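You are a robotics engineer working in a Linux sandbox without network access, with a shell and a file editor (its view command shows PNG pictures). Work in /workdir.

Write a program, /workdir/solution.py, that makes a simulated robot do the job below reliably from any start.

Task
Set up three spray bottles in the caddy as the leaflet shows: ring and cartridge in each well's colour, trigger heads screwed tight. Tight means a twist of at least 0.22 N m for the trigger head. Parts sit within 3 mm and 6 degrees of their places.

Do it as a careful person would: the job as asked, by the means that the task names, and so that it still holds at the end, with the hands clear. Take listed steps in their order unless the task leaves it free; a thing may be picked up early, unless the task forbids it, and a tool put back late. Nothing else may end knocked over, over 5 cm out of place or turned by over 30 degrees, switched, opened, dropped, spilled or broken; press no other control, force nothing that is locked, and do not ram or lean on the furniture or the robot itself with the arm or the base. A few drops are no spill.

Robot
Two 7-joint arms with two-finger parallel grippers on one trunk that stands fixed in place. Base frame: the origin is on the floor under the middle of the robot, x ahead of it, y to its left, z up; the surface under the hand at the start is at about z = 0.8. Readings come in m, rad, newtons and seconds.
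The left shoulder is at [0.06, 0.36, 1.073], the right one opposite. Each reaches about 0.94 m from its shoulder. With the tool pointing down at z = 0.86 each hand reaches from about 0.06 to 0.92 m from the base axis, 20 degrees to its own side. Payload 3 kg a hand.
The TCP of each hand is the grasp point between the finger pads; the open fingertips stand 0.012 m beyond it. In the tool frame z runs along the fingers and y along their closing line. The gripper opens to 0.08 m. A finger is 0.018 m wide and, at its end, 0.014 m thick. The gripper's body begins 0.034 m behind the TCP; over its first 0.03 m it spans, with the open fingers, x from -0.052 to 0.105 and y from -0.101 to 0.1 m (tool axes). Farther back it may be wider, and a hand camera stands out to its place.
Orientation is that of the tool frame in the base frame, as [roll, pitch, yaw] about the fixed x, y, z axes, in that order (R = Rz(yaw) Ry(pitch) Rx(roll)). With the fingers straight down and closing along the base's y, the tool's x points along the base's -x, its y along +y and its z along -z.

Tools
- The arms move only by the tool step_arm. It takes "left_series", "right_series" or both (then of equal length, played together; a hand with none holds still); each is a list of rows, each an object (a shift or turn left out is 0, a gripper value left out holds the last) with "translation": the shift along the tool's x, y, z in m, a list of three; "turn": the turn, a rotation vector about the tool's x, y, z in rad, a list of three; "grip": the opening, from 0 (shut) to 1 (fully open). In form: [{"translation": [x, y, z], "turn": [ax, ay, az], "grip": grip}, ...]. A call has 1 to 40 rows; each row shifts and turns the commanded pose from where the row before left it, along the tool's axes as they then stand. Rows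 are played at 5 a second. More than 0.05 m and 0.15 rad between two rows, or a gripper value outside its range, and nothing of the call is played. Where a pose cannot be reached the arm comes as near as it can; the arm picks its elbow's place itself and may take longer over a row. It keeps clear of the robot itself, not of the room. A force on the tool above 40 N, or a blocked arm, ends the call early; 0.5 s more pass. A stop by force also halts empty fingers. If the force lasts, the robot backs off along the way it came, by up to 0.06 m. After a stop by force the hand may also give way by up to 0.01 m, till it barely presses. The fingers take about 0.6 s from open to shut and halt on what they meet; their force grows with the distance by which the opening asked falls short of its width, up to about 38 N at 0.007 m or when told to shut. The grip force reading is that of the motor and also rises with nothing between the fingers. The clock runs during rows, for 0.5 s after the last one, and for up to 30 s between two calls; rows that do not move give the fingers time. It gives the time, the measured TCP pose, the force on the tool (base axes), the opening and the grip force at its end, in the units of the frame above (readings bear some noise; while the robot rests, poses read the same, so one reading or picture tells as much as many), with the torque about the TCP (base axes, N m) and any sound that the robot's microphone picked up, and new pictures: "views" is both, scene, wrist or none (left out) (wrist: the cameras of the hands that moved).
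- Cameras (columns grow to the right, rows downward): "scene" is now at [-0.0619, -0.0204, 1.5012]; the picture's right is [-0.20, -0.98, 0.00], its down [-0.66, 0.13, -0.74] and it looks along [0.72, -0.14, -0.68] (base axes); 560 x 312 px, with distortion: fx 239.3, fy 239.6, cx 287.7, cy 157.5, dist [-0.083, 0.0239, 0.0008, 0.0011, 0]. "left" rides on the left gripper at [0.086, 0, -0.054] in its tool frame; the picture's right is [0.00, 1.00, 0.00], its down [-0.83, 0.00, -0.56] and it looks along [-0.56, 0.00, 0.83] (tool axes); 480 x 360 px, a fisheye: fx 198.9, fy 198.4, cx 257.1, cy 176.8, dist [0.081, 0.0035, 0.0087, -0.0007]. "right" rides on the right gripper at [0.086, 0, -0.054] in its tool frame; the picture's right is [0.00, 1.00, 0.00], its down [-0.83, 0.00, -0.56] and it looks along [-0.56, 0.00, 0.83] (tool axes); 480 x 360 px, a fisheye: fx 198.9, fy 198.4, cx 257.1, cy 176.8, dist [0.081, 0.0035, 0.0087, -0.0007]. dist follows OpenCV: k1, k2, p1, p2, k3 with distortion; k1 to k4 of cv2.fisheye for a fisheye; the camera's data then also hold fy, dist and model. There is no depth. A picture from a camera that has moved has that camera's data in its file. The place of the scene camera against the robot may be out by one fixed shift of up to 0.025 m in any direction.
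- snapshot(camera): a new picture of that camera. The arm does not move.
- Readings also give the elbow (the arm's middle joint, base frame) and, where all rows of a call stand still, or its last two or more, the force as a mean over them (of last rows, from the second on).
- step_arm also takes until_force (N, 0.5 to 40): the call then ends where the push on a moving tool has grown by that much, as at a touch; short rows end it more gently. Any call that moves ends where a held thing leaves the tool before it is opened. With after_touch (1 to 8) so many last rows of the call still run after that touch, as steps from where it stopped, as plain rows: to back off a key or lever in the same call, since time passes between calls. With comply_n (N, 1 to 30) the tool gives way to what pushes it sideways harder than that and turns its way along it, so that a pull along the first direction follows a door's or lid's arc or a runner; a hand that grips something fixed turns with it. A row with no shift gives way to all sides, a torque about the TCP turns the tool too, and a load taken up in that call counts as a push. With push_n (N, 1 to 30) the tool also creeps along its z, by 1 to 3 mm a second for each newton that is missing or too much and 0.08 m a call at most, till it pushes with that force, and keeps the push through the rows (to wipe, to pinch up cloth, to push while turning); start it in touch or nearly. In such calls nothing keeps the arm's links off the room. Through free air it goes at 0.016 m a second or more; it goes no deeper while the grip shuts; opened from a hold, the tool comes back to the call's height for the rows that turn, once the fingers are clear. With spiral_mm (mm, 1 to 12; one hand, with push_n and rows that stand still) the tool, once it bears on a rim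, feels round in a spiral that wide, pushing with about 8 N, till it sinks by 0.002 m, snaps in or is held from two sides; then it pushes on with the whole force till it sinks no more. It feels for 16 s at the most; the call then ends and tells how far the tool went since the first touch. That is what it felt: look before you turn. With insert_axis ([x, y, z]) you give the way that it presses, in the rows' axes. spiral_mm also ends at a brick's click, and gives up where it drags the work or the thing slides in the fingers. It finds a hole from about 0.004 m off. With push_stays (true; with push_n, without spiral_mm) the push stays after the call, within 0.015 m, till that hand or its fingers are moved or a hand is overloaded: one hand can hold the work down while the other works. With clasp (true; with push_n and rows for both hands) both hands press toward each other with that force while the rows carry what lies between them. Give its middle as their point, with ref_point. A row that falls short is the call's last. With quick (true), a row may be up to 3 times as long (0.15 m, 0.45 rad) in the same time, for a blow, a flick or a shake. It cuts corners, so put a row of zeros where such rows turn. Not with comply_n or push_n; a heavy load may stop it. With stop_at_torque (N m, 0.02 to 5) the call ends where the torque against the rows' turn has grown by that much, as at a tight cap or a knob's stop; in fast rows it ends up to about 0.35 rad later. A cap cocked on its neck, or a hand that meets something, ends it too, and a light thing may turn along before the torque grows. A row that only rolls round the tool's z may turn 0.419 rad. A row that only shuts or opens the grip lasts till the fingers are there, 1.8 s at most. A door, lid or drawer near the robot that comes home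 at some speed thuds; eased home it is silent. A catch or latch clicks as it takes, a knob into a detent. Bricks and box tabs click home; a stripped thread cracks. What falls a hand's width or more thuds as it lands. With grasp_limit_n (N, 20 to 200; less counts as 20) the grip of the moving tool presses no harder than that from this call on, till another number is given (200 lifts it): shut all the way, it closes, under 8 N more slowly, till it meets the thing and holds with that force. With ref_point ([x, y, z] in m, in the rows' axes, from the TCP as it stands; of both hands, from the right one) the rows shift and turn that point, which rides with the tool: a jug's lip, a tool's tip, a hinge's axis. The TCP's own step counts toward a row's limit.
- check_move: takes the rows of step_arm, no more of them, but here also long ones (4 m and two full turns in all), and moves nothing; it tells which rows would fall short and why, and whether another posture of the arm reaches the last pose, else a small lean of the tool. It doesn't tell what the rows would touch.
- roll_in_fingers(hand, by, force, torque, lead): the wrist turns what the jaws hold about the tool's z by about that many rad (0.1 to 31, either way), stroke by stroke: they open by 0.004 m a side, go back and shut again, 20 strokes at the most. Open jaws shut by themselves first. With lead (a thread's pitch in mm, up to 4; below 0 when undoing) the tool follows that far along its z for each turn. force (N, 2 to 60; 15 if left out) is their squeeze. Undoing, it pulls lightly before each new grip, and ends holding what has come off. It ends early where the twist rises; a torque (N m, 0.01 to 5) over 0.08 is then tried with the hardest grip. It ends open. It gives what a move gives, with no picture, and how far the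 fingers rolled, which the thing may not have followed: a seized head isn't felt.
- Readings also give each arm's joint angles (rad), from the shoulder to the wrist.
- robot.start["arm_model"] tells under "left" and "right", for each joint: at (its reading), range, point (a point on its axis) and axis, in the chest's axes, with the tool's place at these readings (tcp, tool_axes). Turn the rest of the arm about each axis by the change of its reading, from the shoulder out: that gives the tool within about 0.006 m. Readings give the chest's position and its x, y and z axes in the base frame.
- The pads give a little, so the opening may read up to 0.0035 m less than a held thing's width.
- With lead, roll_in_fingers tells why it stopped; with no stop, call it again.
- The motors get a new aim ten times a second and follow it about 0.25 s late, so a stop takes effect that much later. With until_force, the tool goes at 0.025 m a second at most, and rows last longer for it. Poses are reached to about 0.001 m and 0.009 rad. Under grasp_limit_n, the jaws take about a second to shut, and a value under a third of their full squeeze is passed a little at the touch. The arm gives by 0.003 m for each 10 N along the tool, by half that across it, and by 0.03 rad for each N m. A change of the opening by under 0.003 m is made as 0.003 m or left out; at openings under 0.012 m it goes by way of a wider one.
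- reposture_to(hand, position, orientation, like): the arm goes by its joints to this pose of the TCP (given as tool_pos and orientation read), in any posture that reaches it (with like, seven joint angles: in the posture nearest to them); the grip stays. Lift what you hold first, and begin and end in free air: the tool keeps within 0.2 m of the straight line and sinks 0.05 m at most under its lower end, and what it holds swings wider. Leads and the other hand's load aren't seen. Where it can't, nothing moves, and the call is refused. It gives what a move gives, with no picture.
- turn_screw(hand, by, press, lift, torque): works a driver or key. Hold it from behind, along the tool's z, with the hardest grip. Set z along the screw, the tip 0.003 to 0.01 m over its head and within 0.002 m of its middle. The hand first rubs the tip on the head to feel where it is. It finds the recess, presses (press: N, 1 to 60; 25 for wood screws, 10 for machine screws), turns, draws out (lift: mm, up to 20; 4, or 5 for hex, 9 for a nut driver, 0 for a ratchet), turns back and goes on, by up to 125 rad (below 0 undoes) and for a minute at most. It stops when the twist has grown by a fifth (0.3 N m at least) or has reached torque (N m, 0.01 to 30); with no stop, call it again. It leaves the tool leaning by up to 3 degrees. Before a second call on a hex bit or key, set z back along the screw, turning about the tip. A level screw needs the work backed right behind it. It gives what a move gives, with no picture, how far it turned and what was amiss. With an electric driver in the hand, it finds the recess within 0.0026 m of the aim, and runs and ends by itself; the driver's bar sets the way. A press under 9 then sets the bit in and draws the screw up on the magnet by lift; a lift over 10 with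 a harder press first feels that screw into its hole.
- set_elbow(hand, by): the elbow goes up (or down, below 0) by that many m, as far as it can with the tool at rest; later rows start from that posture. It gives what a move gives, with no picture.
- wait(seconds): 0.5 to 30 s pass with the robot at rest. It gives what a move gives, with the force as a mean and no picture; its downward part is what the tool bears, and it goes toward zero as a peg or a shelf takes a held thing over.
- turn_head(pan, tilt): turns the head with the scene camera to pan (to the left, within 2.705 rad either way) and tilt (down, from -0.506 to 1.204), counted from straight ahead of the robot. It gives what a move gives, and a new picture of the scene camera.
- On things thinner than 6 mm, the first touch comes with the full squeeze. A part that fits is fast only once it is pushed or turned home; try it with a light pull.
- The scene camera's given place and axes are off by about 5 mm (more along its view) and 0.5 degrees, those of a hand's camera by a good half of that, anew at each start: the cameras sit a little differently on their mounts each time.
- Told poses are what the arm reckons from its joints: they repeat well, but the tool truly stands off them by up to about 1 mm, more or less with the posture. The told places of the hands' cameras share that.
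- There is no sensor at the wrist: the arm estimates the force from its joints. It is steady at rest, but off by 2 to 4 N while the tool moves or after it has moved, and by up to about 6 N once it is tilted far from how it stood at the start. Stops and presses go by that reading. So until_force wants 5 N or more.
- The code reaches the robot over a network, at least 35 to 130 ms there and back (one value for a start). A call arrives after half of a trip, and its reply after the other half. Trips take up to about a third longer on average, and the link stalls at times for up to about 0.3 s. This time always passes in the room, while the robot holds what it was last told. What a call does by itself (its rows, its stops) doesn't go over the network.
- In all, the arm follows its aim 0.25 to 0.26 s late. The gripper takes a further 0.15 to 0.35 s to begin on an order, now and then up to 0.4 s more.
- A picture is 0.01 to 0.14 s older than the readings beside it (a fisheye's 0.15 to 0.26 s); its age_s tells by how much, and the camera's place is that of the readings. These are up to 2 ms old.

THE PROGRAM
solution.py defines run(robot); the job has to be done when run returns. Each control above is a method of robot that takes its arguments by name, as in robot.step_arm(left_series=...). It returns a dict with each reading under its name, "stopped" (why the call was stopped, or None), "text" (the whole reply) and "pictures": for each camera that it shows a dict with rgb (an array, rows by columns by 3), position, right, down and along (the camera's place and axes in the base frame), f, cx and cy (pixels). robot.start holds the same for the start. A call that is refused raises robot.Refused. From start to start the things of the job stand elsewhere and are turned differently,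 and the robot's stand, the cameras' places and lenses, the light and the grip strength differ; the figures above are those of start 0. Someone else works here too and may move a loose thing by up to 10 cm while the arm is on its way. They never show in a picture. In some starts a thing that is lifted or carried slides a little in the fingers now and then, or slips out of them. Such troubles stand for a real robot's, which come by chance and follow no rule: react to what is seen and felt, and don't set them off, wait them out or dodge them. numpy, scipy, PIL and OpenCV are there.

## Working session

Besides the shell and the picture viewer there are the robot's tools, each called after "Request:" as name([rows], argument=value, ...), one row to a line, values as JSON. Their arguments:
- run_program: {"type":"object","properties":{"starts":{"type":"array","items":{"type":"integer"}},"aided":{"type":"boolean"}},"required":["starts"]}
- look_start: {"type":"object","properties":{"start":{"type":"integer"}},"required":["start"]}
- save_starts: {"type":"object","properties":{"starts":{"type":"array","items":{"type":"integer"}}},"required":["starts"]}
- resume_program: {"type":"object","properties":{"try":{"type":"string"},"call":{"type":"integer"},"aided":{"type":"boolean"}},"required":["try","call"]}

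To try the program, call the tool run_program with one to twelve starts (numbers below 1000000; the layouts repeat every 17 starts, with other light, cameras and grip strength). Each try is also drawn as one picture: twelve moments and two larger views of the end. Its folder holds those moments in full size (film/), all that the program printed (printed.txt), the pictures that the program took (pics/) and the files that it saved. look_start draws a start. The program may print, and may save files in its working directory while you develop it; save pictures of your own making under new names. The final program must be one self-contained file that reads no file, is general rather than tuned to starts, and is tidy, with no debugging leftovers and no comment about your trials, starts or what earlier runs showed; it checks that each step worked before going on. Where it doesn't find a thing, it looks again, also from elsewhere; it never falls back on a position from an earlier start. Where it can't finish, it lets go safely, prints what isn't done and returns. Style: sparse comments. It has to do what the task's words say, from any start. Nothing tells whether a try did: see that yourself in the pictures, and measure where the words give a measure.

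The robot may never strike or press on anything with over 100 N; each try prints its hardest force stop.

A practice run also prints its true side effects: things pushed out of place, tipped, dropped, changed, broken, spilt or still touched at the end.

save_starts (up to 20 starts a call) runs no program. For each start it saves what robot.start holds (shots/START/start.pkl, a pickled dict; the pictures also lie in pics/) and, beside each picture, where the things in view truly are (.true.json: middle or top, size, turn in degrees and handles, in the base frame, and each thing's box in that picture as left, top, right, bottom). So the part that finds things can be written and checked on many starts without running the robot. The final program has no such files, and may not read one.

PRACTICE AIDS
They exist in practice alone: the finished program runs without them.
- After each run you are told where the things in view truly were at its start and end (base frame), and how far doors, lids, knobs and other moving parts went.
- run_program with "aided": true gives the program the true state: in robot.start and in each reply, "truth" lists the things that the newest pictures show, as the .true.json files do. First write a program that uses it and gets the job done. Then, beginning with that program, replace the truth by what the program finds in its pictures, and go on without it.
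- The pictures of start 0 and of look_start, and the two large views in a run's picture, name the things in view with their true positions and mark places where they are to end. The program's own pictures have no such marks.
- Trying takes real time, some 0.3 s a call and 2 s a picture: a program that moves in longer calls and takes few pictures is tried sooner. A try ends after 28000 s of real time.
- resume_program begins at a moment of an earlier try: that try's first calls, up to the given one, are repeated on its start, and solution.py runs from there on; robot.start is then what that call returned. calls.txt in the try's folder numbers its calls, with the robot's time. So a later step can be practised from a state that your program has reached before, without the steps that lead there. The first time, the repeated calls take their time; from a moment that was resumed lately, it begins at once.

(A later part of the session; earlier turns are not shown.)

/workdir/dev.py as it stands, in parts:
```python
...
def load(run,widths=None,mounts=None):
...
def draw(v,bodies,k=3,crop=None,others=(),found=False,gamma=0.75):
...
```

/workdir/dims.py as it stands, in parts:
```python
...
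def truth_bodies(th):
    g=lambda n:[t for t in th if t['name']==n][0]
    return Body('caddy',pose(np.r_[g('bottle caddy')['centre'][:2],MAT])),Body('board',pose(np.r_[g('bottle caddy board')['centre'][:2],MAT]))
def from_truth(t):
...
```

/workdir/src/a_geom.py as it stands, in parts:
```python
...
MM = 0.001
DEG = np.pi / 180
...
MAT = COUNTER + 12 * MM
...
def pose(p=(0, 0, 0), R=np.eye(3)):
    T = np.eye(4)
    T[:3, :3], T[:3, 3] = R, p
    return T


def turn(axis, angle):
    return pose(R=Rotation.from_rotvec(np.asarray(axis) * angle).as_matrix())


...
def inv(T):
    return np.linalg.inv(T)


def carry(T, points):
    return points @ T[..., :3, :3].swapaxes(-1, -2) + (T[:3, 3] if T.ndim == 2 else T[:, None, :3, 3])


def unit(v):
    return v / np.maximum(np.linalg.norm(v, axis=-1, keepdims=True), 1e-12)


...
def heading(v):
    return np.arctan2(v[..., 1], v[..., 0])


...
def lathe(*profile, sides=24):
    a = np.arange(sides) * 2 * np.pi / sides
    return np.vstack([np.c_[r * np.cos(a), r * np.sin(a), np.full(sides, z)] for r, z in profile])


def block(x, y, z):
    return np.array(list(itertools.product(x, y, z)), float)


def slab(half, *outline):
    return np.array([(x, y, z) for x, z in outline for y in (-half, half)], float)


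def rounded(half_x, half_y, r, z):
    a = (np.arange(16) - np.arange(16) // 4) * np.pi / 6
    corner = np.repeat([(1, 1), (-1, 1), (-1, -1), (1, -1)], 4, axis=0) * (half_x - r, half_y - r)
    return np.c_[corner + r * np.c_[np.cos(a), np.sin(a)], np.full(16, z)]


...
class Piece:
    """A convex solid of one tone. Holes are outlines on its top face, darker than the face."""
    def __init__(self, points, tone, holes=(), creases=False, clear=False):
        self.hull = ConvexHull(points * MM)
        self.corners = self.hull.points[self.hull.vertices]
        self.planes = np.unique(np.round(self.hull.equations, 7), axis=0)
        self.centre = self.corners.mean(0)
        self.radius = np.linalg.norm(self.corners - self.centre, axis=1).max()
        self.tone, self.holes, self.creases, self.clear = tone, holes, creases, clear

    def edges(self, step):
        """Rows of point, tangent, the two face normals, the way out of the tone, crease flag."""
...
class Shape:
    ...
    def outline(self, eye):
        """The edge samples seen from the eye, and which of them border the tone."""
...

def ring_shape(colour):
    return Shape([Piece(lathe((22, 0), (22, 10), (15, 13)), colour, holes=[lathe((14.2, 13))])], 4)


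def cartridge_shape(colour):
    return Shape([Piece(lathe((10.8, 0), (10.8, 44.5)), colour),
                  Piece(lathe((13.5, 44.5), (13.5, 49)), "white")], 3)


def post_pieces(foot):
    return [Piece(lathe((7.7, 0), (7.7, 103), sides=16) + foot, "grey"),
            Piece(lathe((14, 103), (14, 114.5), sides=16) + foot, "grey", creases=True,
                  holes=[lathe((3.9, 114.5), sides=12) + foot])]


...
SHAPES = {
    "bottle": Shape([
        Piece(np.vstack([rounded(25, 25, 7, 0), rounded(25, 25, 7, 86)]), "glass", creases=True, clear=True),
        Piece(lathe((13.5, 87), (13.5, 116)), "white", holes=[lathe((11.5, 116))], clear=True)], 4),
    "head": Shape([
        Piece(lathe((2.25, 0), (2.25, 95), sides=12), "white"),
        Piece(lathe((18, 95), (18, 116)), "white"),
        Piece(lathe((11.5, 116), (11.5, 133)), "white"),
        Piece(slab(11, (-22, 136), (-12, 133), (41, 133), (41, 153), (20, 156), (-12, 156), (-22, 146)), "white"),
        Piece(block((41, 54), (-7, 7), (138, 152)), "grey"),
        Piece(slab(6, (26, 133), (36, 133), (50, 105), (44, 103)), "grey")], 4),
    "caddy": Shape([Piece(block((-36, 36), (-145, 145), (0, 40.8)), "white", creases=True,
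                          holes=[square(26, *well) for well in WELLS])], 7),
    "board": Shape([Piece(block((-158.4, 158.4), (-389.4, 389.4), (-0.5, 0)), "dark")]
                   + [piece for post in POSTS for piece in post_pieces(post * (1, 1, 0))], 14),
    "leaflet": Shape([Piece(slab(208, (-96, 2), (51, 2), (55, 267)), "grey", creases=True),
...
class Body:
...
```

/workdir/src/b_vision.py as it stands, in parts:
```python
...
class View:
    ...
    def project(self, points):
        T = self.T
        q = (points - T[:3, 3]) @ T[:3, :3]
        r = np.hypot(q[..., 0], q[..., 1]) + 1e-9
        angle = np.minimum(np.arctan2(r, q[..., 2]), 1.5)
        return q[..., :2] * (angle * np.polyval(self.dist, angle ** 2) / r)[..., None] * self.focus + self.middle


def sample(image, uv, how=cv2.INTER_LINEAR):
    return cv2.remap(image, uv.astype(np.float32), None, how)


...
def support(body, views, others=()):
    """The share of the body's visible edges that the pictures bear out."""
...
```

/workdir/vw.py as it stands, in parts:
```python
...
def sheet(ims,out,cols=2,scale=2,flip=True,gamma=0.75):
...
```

View /workdir/v/a.png

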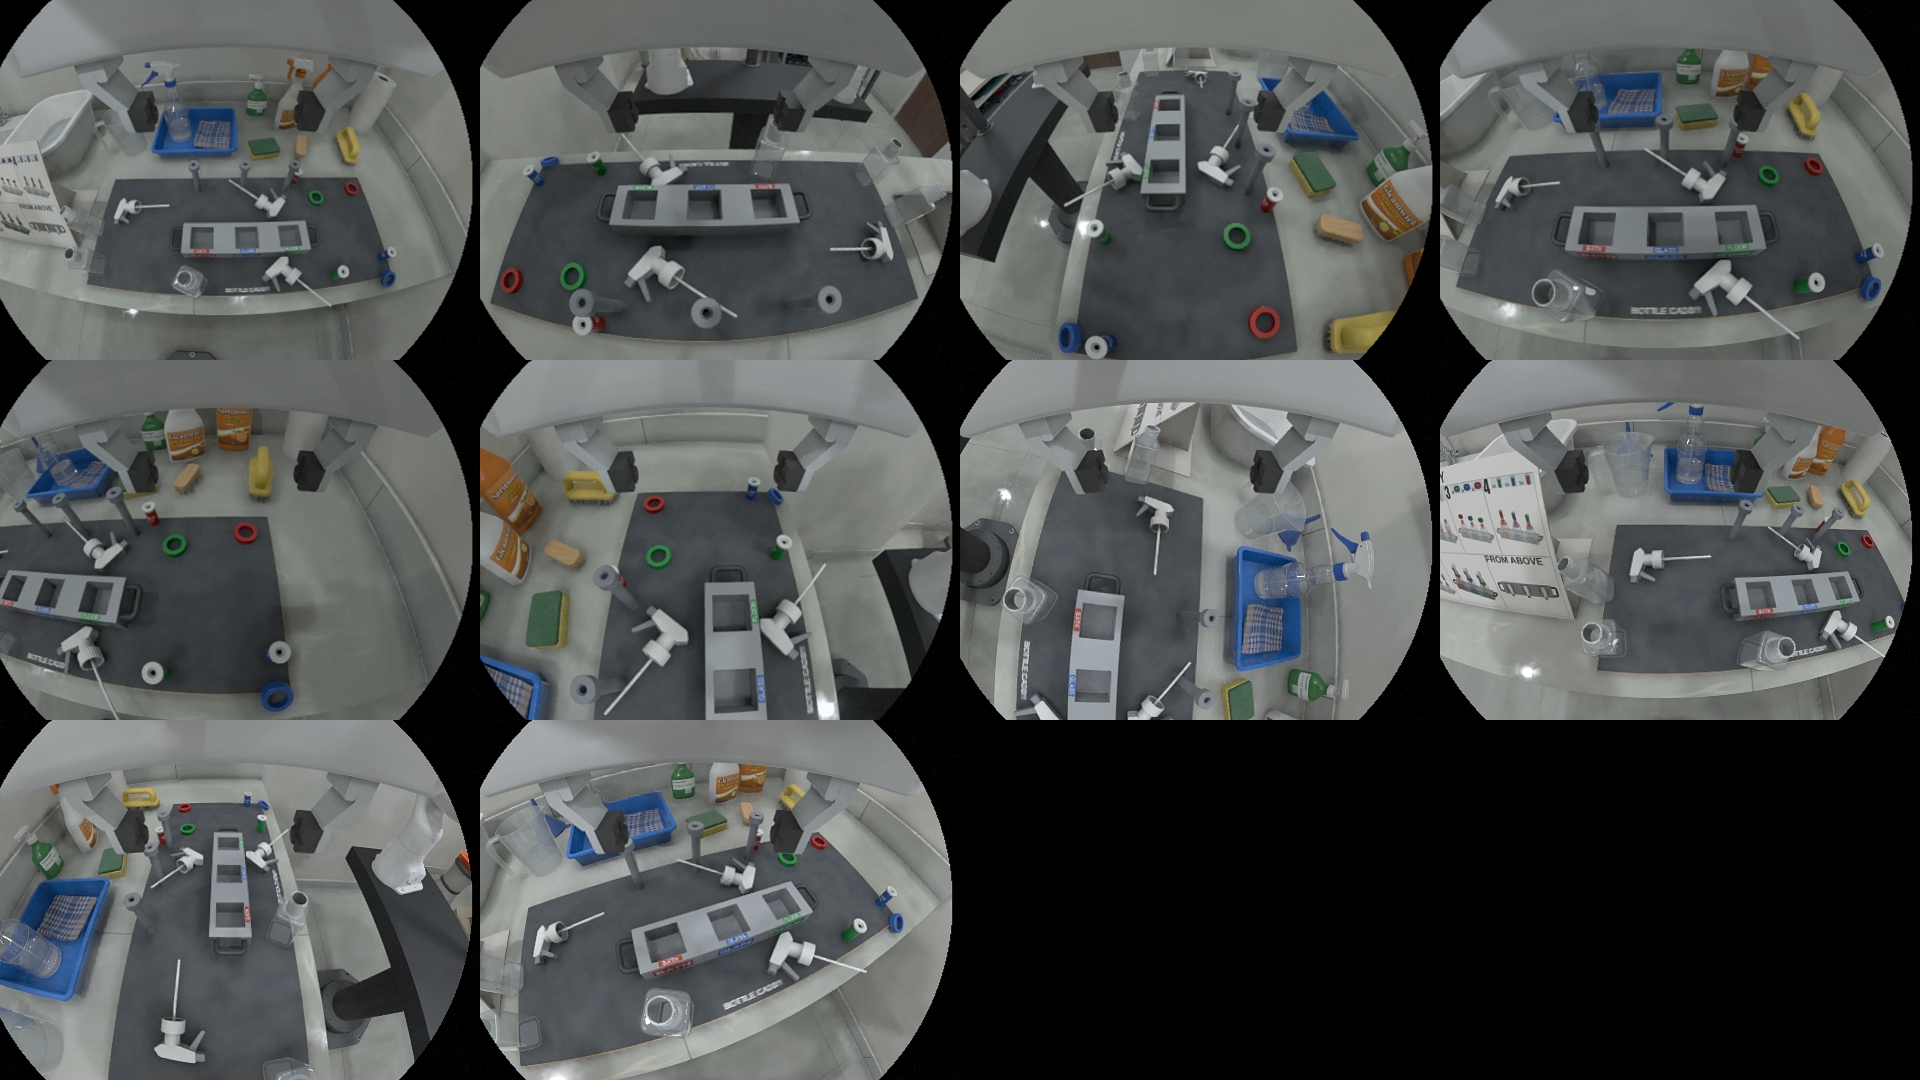

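```bash
cd /workdir
python - <<'E'
import re
s=open('src/a_geom.py').read()
a=s.index('def ring_shape'); b=s.index('def post_pieces')
s=s[:a]+'''def ring_shape(colour):
    return Shape([Piece(lathe((21.9, 0), (21.9, 12.7)), colour, holes=[lathe((14.1, 12.7))])], 4)


def cartridge_shape(colour):
    return Shape([Piece(lathe((10.2, 0.5), (10.2, 46.3)), colour),
                  Piece(lathe((14, 46.3), (14, 48.8)), "white", holes=[lathe((3.1, 48.8), sides=12)])], 3)


'''+s[b:]
a=s.index('    "bottle": Shape(['); b=s.index('    "caddy": Shape(')
s=s[:a]+'''    "bottle": Shape([
        Piece(np.vstack([rounded(22.8, 6.5, 0), rounded(24.6, 8.2, 1.8), rounded(24.6, 8.2, 84.6),
                         rounded(22.8, 6.5, 86.4)]), "glass", clear=True),
        Piece(lathe((18, 86.4), (18, 86.9)), "white"),
        Piece(lathe((13.8, 86.4), (13.8, 116.2)), "white", holes=[lathe((11.4, 116.2))])], 4),
    "head": Shape([
        Piece(lathe((2, 0), (2, 94.6), sides=12), "white"),
        Piece(lathe((17.9, 94.6), (17.9, 113)), "white"),
        Piece(lathe((11.5, 113), (11.5, 133)), "white"),
        Piece(slab(10.4, (-23.7, 140), (-23.7, 145.4), (-10, 153.2), (37.4, 154.9), (37.4, 137.8),
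                   (11.2, 131.9), (-12.9, 131.9)), "white"),
        Piece(block((37.4, 50.7), (-6.4, 6.4), (142, 153)), "grey"),
        Piece(slab(4.8, (24.7, 137.8), (36.2, 137.8), (49, 108.2), (45, 105.6)), "grey")], 4),
'''+s[b:]
s=s.replace('def rounded(half_x, half_y, r, z):','def rounded(half, r, z):').replace('* (half_x - r, half_y - r)','* (half - r)')
open('src/a_geom.py','w').write(s)
E
cat > src/c_search.py <<'E'


# ---------------------------------------------------------------- finding things

CELL, LEVEL = 2.5 * MM, 4 * MM


class Mosaic:
    """The views laid over each other on level planes: five tones and the doubled edge angle."""

    def __init__(self, views, low, high):
        self.views, self.low, self.levels = views, np.asarray(low[:2]), {}
        self.size = 4 * np.ceil((np.asarray(high[:2]) - self.low) / CELL / 4).astype(int)

    def level(self, k):
        if k not in self.levels:
            i, j = np.mgrid[1.5:self.size[0]:4, 1.5:self.size[1]:4]
            points = np.dstack([self.low[0] + CELL * i, self.low[1] + CELL * j, np.full(i.shape, k * LEVEL)])
            total, weights = 0.0, 1.0
            for view in self.views:
                near = np.linalg.norm(points - view.T[:3, 3], axis=2, keepdims=True) ** -4
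                fine = cv2.resize(np.dstack([view.project(points), near]).astype(np.float32), None, fx=4, fy=4)
                uv = fine[..., :2]
                weight = fine[..., 2] * cv2.erode(sample(view.valid, uv), None)
                rgb = sample(view.rgb, uv)
                gx, gy = (cv2.Sobel(rgb, -1, *order, scale=0.125) for order in ((0, 1), (1, 0)))
                xx, yy, xy = (cv2.transform(product, np.ones((1, 3))) for product in (gx * gx, gy * gy, gx * gy))
                edge = np.dstack([xx - yy, 2 * xy]) / (xx + yy + np.float32(2 * view.grain) ** 2)[..., None]
                total = total + weight[..., None] * np.dstack([sample(view.tones, uv), edge])
                weights = weights + weight
            mean = cv2.GaussianBlur(total / weights[..., None], (0, 0), 0.8)
            self.levels[k] = np.ascontiguousarray(np.moveaxis(mean, 2, 0))
        return self.levels[k]

    def match(self, body):
        """How well the body, moved from the origin to each cell, agrees with the views."""
        shape, R = body.shape, body.T[:3, :3]
        seen, rim = shape.outline(carry(inv(body.T), body.centre + Z))
        run, out = shape.tangent[seen] @ R.T, shape.out[seen] @ R.T
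        across = unit(np.cross(run, Z))
        across *= np.sign(np.sum(across * out, 1))[:, None]
        points, angle = carry(body.T, shape.point[seen]), 2 * heading(across)
        flat = np.linalg.norm(run[:, :2], axis=1)
        terms = [(points, 5, flat * np.cos(angle) / flat.sum()), (points, 6, flat * np.sin(angle) / flat.sum())]
        inside = carry(body.T, shape.point - 2 * MM * shape.out)
        for channel in set(shape.channel) - {-1} if shape.opaque else ():
            own = inside[shape.channel == channel]
            around = (points + 5 * MM * across)[rim & (shape.channel[seen] == channel)]
            terms += [(own[::len(own) // 40 + 1], channel, 1 / len(own[::len(own) // 40 + 1])),
                      (around, channel, -1 / max(len(around), 1))]
        score = np.zeros(self.size, np.float32)
        nx, ny = self.size
        for points, channel, weights in terms:
            cells = np.round(points / (CELL, CELL, LEVEL)).astype(int)
            for (i, j, k), weight in zip(cells, np.broadcast_to(weights, len(cells))):
                score[max(-i, 0):nx - max(i, 0), max(-j, 0):ny - max(j, 0)] += (
                    np.float32(weight) * self.level(k)[channel, max(i, 0):nx + min(i, 0), max(j, 0):ny + min(j, 0)])
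        return score

    def peaks(self, name, poses, count, apart=25 * MM, allowed=None):
        """The best places for the named thing, lying in one of the poses."""
        scores = np.array([self.match(Body(name, T)) for T in poses])
        best, which = scores.max(0), scores.argmax(0)
        places = self.low + CELL * np.dstack(np.indices(self.size))
        if allowed is not None:
            best[~allowed(places)] = -np.inf
        found = []
        for _ in range(count):
            cell = np.unravel_index(best.argmax(), best.shape)
            found.append(Body(name, pose(np.r_[places[cell], 0]) @ poses[which[cell]]))
            found[-1].score = best[cell]
            best[np.linalg.norm(places - places[cell], axis=2) < apart] = -np.inf
        return found


def resting(name, attitude, floor, yaws):
    """Poses of a thing with its middle over the origin and its lowest point on the floor."""
    shape = SHAPES[name]
    middle = carry(attitude, shape.middle)
    T = pose((-middle[0], -middle[1], floor - carry(attitude, shape.corners)[:, 2].min())) @ attitude
    return [turn(Z, yaw * DEG) @ T for yaw in yaws]
E
python - <<'E'
s=open('/workdir/src/a_geom.py').read()
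s=s.replace('''        self.radius = np.linalg.norm(self.corners - self.centre, axis=1).max()
        self.skin =''','''        self.radius = np.linalg.norm(self.corners - self.centre, axis=1).max()
        self.middle = np.average([p.centre for p in pieces], 0, [p.hull.volume for p in pieces])
        self.opaque = not any(piece.clear for piece in pieces)
        self.skin =''')
open('/workdir/src/a_geom.py','w').write(s)
E
cat > t5.py <<'E'
from dims import *
for s in [0,1,2,3,5,6,7,8,9,10,11,12,13,14,15,16]:
    V,M,th=load(s); c,b=truth_bodies(th); t0=time.time()
    m=Mosaic(V[:1],(.35,-.6),(.95,.25))
    P=m.peaks('caddy',resting('caddy',np.eye(4),MAT,range(-88,90,4)),3)
    t1=time.time(); o=''
    for p in P:
        sc=p.score; fit([p],V[:1],FLAT); o+=f' | {sc:.2f} {support(p,V[:1]):.2f} {np.round((p.centre-c.centre)[:2]*1000)} {heading(p.T[:3,0])/DEG:.0f}'
    print(s,round(t1-t0,1),o)
E
python t5.py
```

```text
0 3.3  | 1.04 0.75 [-0.  1.] 0 | 0.61 0.47 [ -0. 101.] -0 | 0.60 0.51 [ -0. -99.] 0
1 2.8  | 1.01 0.73 [ 0. -4.] 0 | 0.62 0.50 [   1. -103.] 0 | 0.59 0.53 [-0. 95.] 0
2 3.4  | 1.03 0.90 [-6. -0.] -0 | 0.59 0.58 [  -6. -100.] -0 | 0.57 0.60 [-6. 99.] -0
3 3.4  | 0.99 0.76 [-1. -4.] -0 | 0.60 0.52 [  -2. -104.] -0 | 0.57 0.51 [-1. 95.] -0
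5 3.5  | 0.99 0.80 [-1. -2.] -0 | 0.57 0.53 [  -1. -101.] -0 | 0.56 0.54 [-0. 97.] -0
6 3.2  | 1.09 0.91 [-2. -2.] 0 | 0.65 0.61 [-2. 98.] 0 | 0.63 0.58 [  -1. -101.] 0
7 3.4  | 1.01 0.76 [ 2. -1.] -0 | 0.60 0.50 [   2. -101.] -0 | 0.59 0.51 [ 3. 98.] -0
8 3.5  | 1.09 0.64 [-6. -3.] 0 | 0.66 0.44 [-6. 96.] 0 | 0.64 0.45 [  -5. -102.] 0
9 3.4  | 1.05 0.79 [ 0. -4.] 0 | 0.62 0.49 [ 0. 96.] 0 | 0.60 0.51 [   0. -104.] 0
10 3.7  | 1.03 0.90 [-1.  1.] 0 | 0.62 0.61 [ -1. -99.] 0 | 0.58 0.60 [ -1. 100.] 0
11 3.6  | 1.02 0.82 [ 0. -2.] -0 | 0.59 0.51 [   0. -102.] -0 | 0.57 0.53 [ 0. 98.] -0
12 3.3  | 1.04 0.73 [-3. -1.] -0 | 0.62 0.46 [  -3. -101.] -0 | 0.61 0.49 [-2. 98.] -0
13 3.4  | 1.08 0.83 [ 1. -4.] -0 | 0.65 0.57 [ 1. 95.] -0 | 0.58 0.54 [   0. -103.] -0
14 3.6  | 1.19 0.97 [-3.  0.] -0 | 0.70 0.64 [  -3. -100.] 0 | 0.67 0.64 [ -3. 100.] -0
15 3.2  | 1.01 0.74 [-4. -4.] -0 | 0.63 0.50 [  -4. -103.] 0 | 0.58 0.54 [-4. 95.] -0
16 3.2  | 1.00 0.58 [-1. -2.] 0 | 0.59 0.46 [  -1. -101.] -0 | 0.57 0.43 [-0. 97.] -0
```

```bash
cd /workdir; cat > t6.py <<'E'
from dims import *
def rests(name):
    kind=name.split()[-1]; I=np.eye(4)
    if kind=='ring': return resting(name,I,MAT-2*MM,[0])
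    if kind=='cartridge': return resting(name,I,MAT,[0]), resting(name,turn(Y,86*DEG),COUNTER,range(0,360,20))
    if kind=='bottle': return resting(name,I,MAT,range(0,90,15)), resting(name,turn(Y,90*DEG),COUNTER,range(0,360,12))
    return [T for side in (-1,1) for T in resting(name,turn(Y,101*DEG)@turn(Z,side*90*DEG),MAT,range(0,360,10))]
for s in map(int,sys.argv[1:]):
    V,M,th=load(s); c,b=truth_bodies(th); t0=time.time()
    fit([c,b],V,FLAT,COARSE,mounts=list(M.values()))
    B=b.T[:3,3]
    m=Mosaic(V,B-(.26,.5,0),B+(.26,.56,0))
    ok=lambda p:(abs(p[...,0]-B[0])<.2)&(abs(p[...,1]-B[1]-.02)<.47)
    print('--',s)
    for name in [k for k in SHAPES if k not in('caddy','board','leaflet')]:
        R=rests(name); R=R if isinstance(R,tuple) else (R,)
        tr=[x for t in th if any(k in t['name'] for k in ('square bottle','trigger head','code ring','cartridge')) for x in from_truth(t)[:1] if x.name==name]
        for r in R:
            P=m.peaks(name,r,6 if ' ' not in name else 3,allowed=ok); o=''
            for p in P:
                d=min(np.linalg.norm((p.centre-x.centre)[:2]) for x in tr)
                o+=f' {p.score:.2f}'+(f'({d*1000:.0f})' if d<.03 else '')
            print(name,o,end=' |')
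        if 'ring' not in name: print()
    print(round(time.time()-t0,1))
E
python t6.py 1 14 9 12
```

```text
-- 1
bottle  0.54(1) 0.51(3) 0.34 0.32 0.32 0.30 |bottle  0.32 0.30 0.27 0.27 0.27 0.26 |
head  0.92(2) 0.88(2) 0.83(1) 0.42 0.39 0.38 |
red ring  1.42(3) 0.89 0.65 |red cartridge  1.05 1.05(2) 0.99 |red cartridge  0.69 0.50 0.42 |
green ring  1.34(2) 0.90 0.65 |green cartridge  1.39(2) 0.99 0.63 |green cartridge  0.56 0.44(16) 0.43 |
blue ring  0.90 0.89 0.86(3) |blue cartridge  1.23(1) 1.05 0.89 |blue cartridge  0.66 0.46(14) 0.42 |
15.1
-- 14
bottle  0.58(1) 0.53(2) 0.33 0.30 0.28 0.26 |bottle  0.31 0.29 0.28 0.27 0.27 0.27 |
head  0.86(1) 0.77(2) 0.55(6) 0.42 0.37 0.37 |
red ring  1.48(2) 0.87 0.77 |red cartridge  1.48(2) 1.14 1.07 |red cartridge  0.61 0.54 0.51(11) |
green ring  1.26(1) 0.88 0.87 |green cartridge  1.39(1) 1.07 0.98 |green cartridge  0.58 0.44 0.39 |
blue ring  1.33(2) 0.88 0.77 |blue cartridge  1.51(1) 1.14 0.98 |blue cartridge  0.59 0.50(14) 0.46 |
13.6
-- 9
bottle  0.59(1) 0.55(2) 0.44(0) 0.29 0.29 0.26 |bottle  0.30 0.28 0.28 0.27 0.26 0.25 |
head  0.55(3) 0.41(9) 0.35 0.35 0.34 0.34 |
red ring  0.98(2) 0.79 0.71 |red cartridge  1.41(2) 0.97 0.95 |red cartridge  0.67 0.56 0.48(14) |
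green ring  1.22(3) 0.71 0.64 |green cartridge  1.21(3) 1.12 0.97 |green cartridge  0.54 0.43(16) 0.39 |
blue ring  1.09(1) 0.79 0.64 |blue cartridge  1.31(1) 1.12 0.95 |blue cartridge  0.46 0.39(14) 0.39 |
13.3
-- 12
bottle  0.53(2) 0.50(2) 0.50(3) 0.38 0.37 0.35 |bottle  0.33 0.32 0.31 0.28 0.28 0.28 |
head  0.75(2) 0.69(3) 0.44 0.37 0.37 0.37 |
red ring  1.22(3) 0.88 0.88 |red cartridge  1.39(2) 0.96 0.87 |red cartridge  0.72 0.46 0.41(4) |
green ring  1.33(2) 0.88 0.82 |green cartridge  1.21(3) 1.04 0.96 |green cartridge  0.51 0.47(11) 0.46 |
blue ring  1.32(2) 0.88 0.82 |blue cartridge  1.40(2) 1.04 0.87 |blue cartridge  0.56 0.47(3) 0.46 |
14.0
```

```bash
cd /workdir; python - <<'E'
from dims import *
V,M,th=load('004_start14'); print([ (i,v.tag) for i,v in enumerate(V)])
V2,_,_=load(14)
sheet([V[i].raw for i in (25,26,27,28) if i<len(V)]+[V2[0].raw,V2[7].raw],'v/a.png',3,1.3)
E
```

```text
[(0, 'caddy'), (1, 'caddy'), (2, 'caddy'), (3, 'caddy'), (4, 'caddy'), (5, 'caddy'), (6, 'caddy'), (7, 'bottle'), (8, 'bottle'), (9, 'bottle'), (10, 'bottle'), (11, 'cart'), (12, 'cart'), (13, 'cart'), (14, 'ring'), (15, 'ring'), (16, 'ring'), (17, 'head'), (18, 'head'), (19, 'head'), (20, 'head'), (21, 'head'), (22, 'head'), (23, 'lying'), (24, 'lying'), (25, 'hand'), (26, 'hand'), (27, 'hand'), (28, 'hand'), (29, 'hand'), (30, 'hand')]
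```

View /workdir/v/a.png

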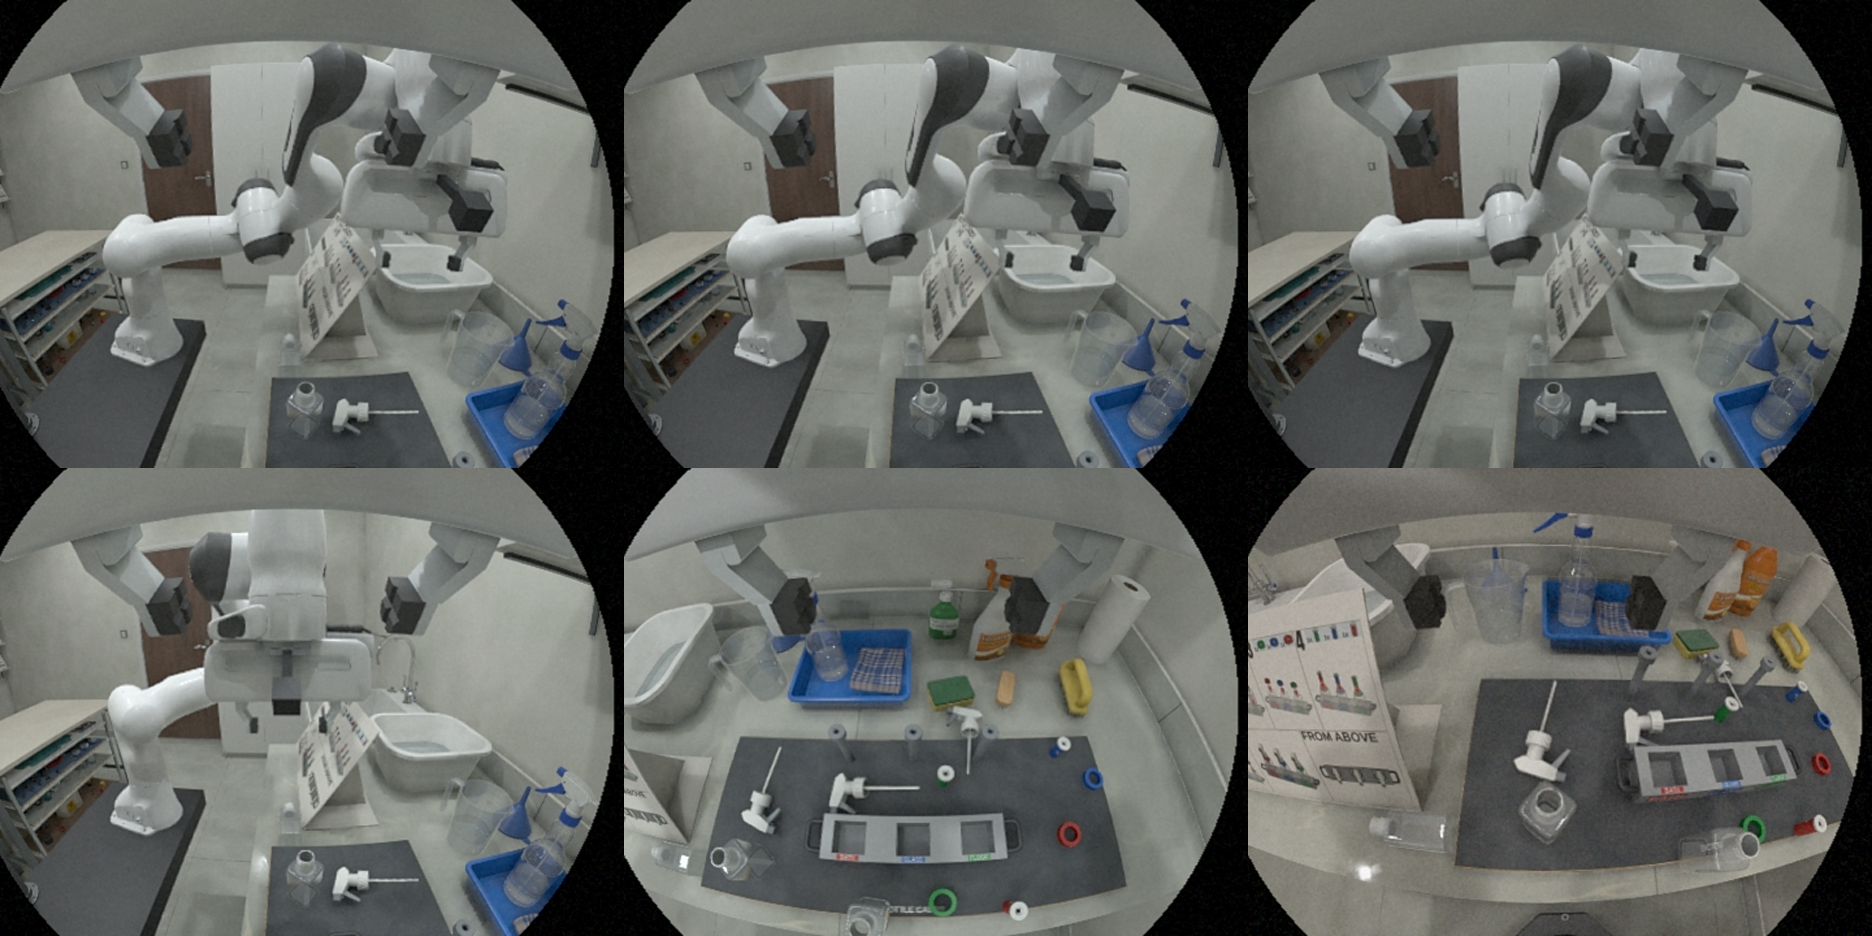

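```bash
cd /workdir; python - <<'E'
from dims import *
V,M,th=load('004_start14'); c,b=truth_bodies(th)
fit([c,b],V[:25],FLAT,COARSE,mounts=list(M.values()))
t=[t for t in th if t['name']=='square bottle' and t['tilt']>80][0]
x=Body('bottle',pose(t['centre'])@turn(X,-90*DEG)@pose(-SHAPES['bottle'].centre))
U=[V[23],V[24]]
fit([x],U,FLAT); print(support(x,U),x.centre-t['centre'],[v.T[:3,3] for v in U],[v.grain for v in U])
V2,M2,th2=load(1); c,b=truth_bodies(th2); fit([c,b],V2,FLAT,COARSE,mounts=list(M2.values()))
t=[t for t in th2 if t['name']=='square bottle' and t['tilt']>10][0]; print(t)
L=[]
for yaw in (-90,90):
  for sp in (0,20,45,70):
    y=Body('bottle',pose(t['centre'])@turn(Z,yaw*DEG)@turn(Y,19*DEG)@turn(Z,sp*DEG)@pose(-SHAPES['bottle'].centre)); fit([y],V2,FREE); y.score=support(y,V2); L.append(y); print(yaw,sp,y.score,y.centre-t['centre'],y.T[:3,2])
y=max(L,key=lambda y:y.score)
ims=[draw(v,[],3,(x.centre,85)) for v in U]+[draw(V2[i],[],4,(y.centre,63)) for i in (6,7)]+[draw(v,[x],3,(x.centre,85)) for v in U]+[draw(V2[i],[y],4,(y.centre,63)) for i in (6,7)]
sheet(ims,'v/a.png',4,.9,gamma=1)
E
```

```text
0.728557930185592 [0.0011 0.0007 0.    ] [array([ 0.6009, -0.0048,  1.1172]), array([ 0.6009, -0.0048,  1.1172])] [np.float32(0.016922241), np.float32(0.01711592)]
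{'name': 'square bottle', 'centre': [0.661, 0.183, 0.865], 'size': [0.05, 0.05, 0.116], 'yaw': 97.0, 'tilt': 19, 'foot_top_z': [0.802, 0.929]}
-90 0 0.33803118473621285 [-0.0027 -0.0065  0.0009] [-0.0343 -0.1855  0.982 ]
-90 20 0.3281616777317707 [-0.0027 -0.0082  0.0009] [-0.0172 -0.1429  0.9896]
-90 45 0.30779478401395943 [-0.0015 -0.0063  0.0006] [-0.0619 -0.1447  0.9875]
-90 70 0.34237681110063156 [-0.0029 -0.0067  0.0014] [-0.0368 -0.1977  0.9796]
90 0 0.5871688577350223 [-0.001   0.0012  0.0011] [0.0125 0.3383 0.941 ]
90 20 0.5900029401940471 [-0.0013  0.0007  0.0017] [0.0109 0.3382 0.941 ]
90 45 0.5633317624657835 [-0.001   0.0008  0.0013] [0.0066 0.3468 0.9379]
90 70 0.5748603676725798 [-0.001   0.002   0.0004] [0.0148 0.3337 0.9426]
```

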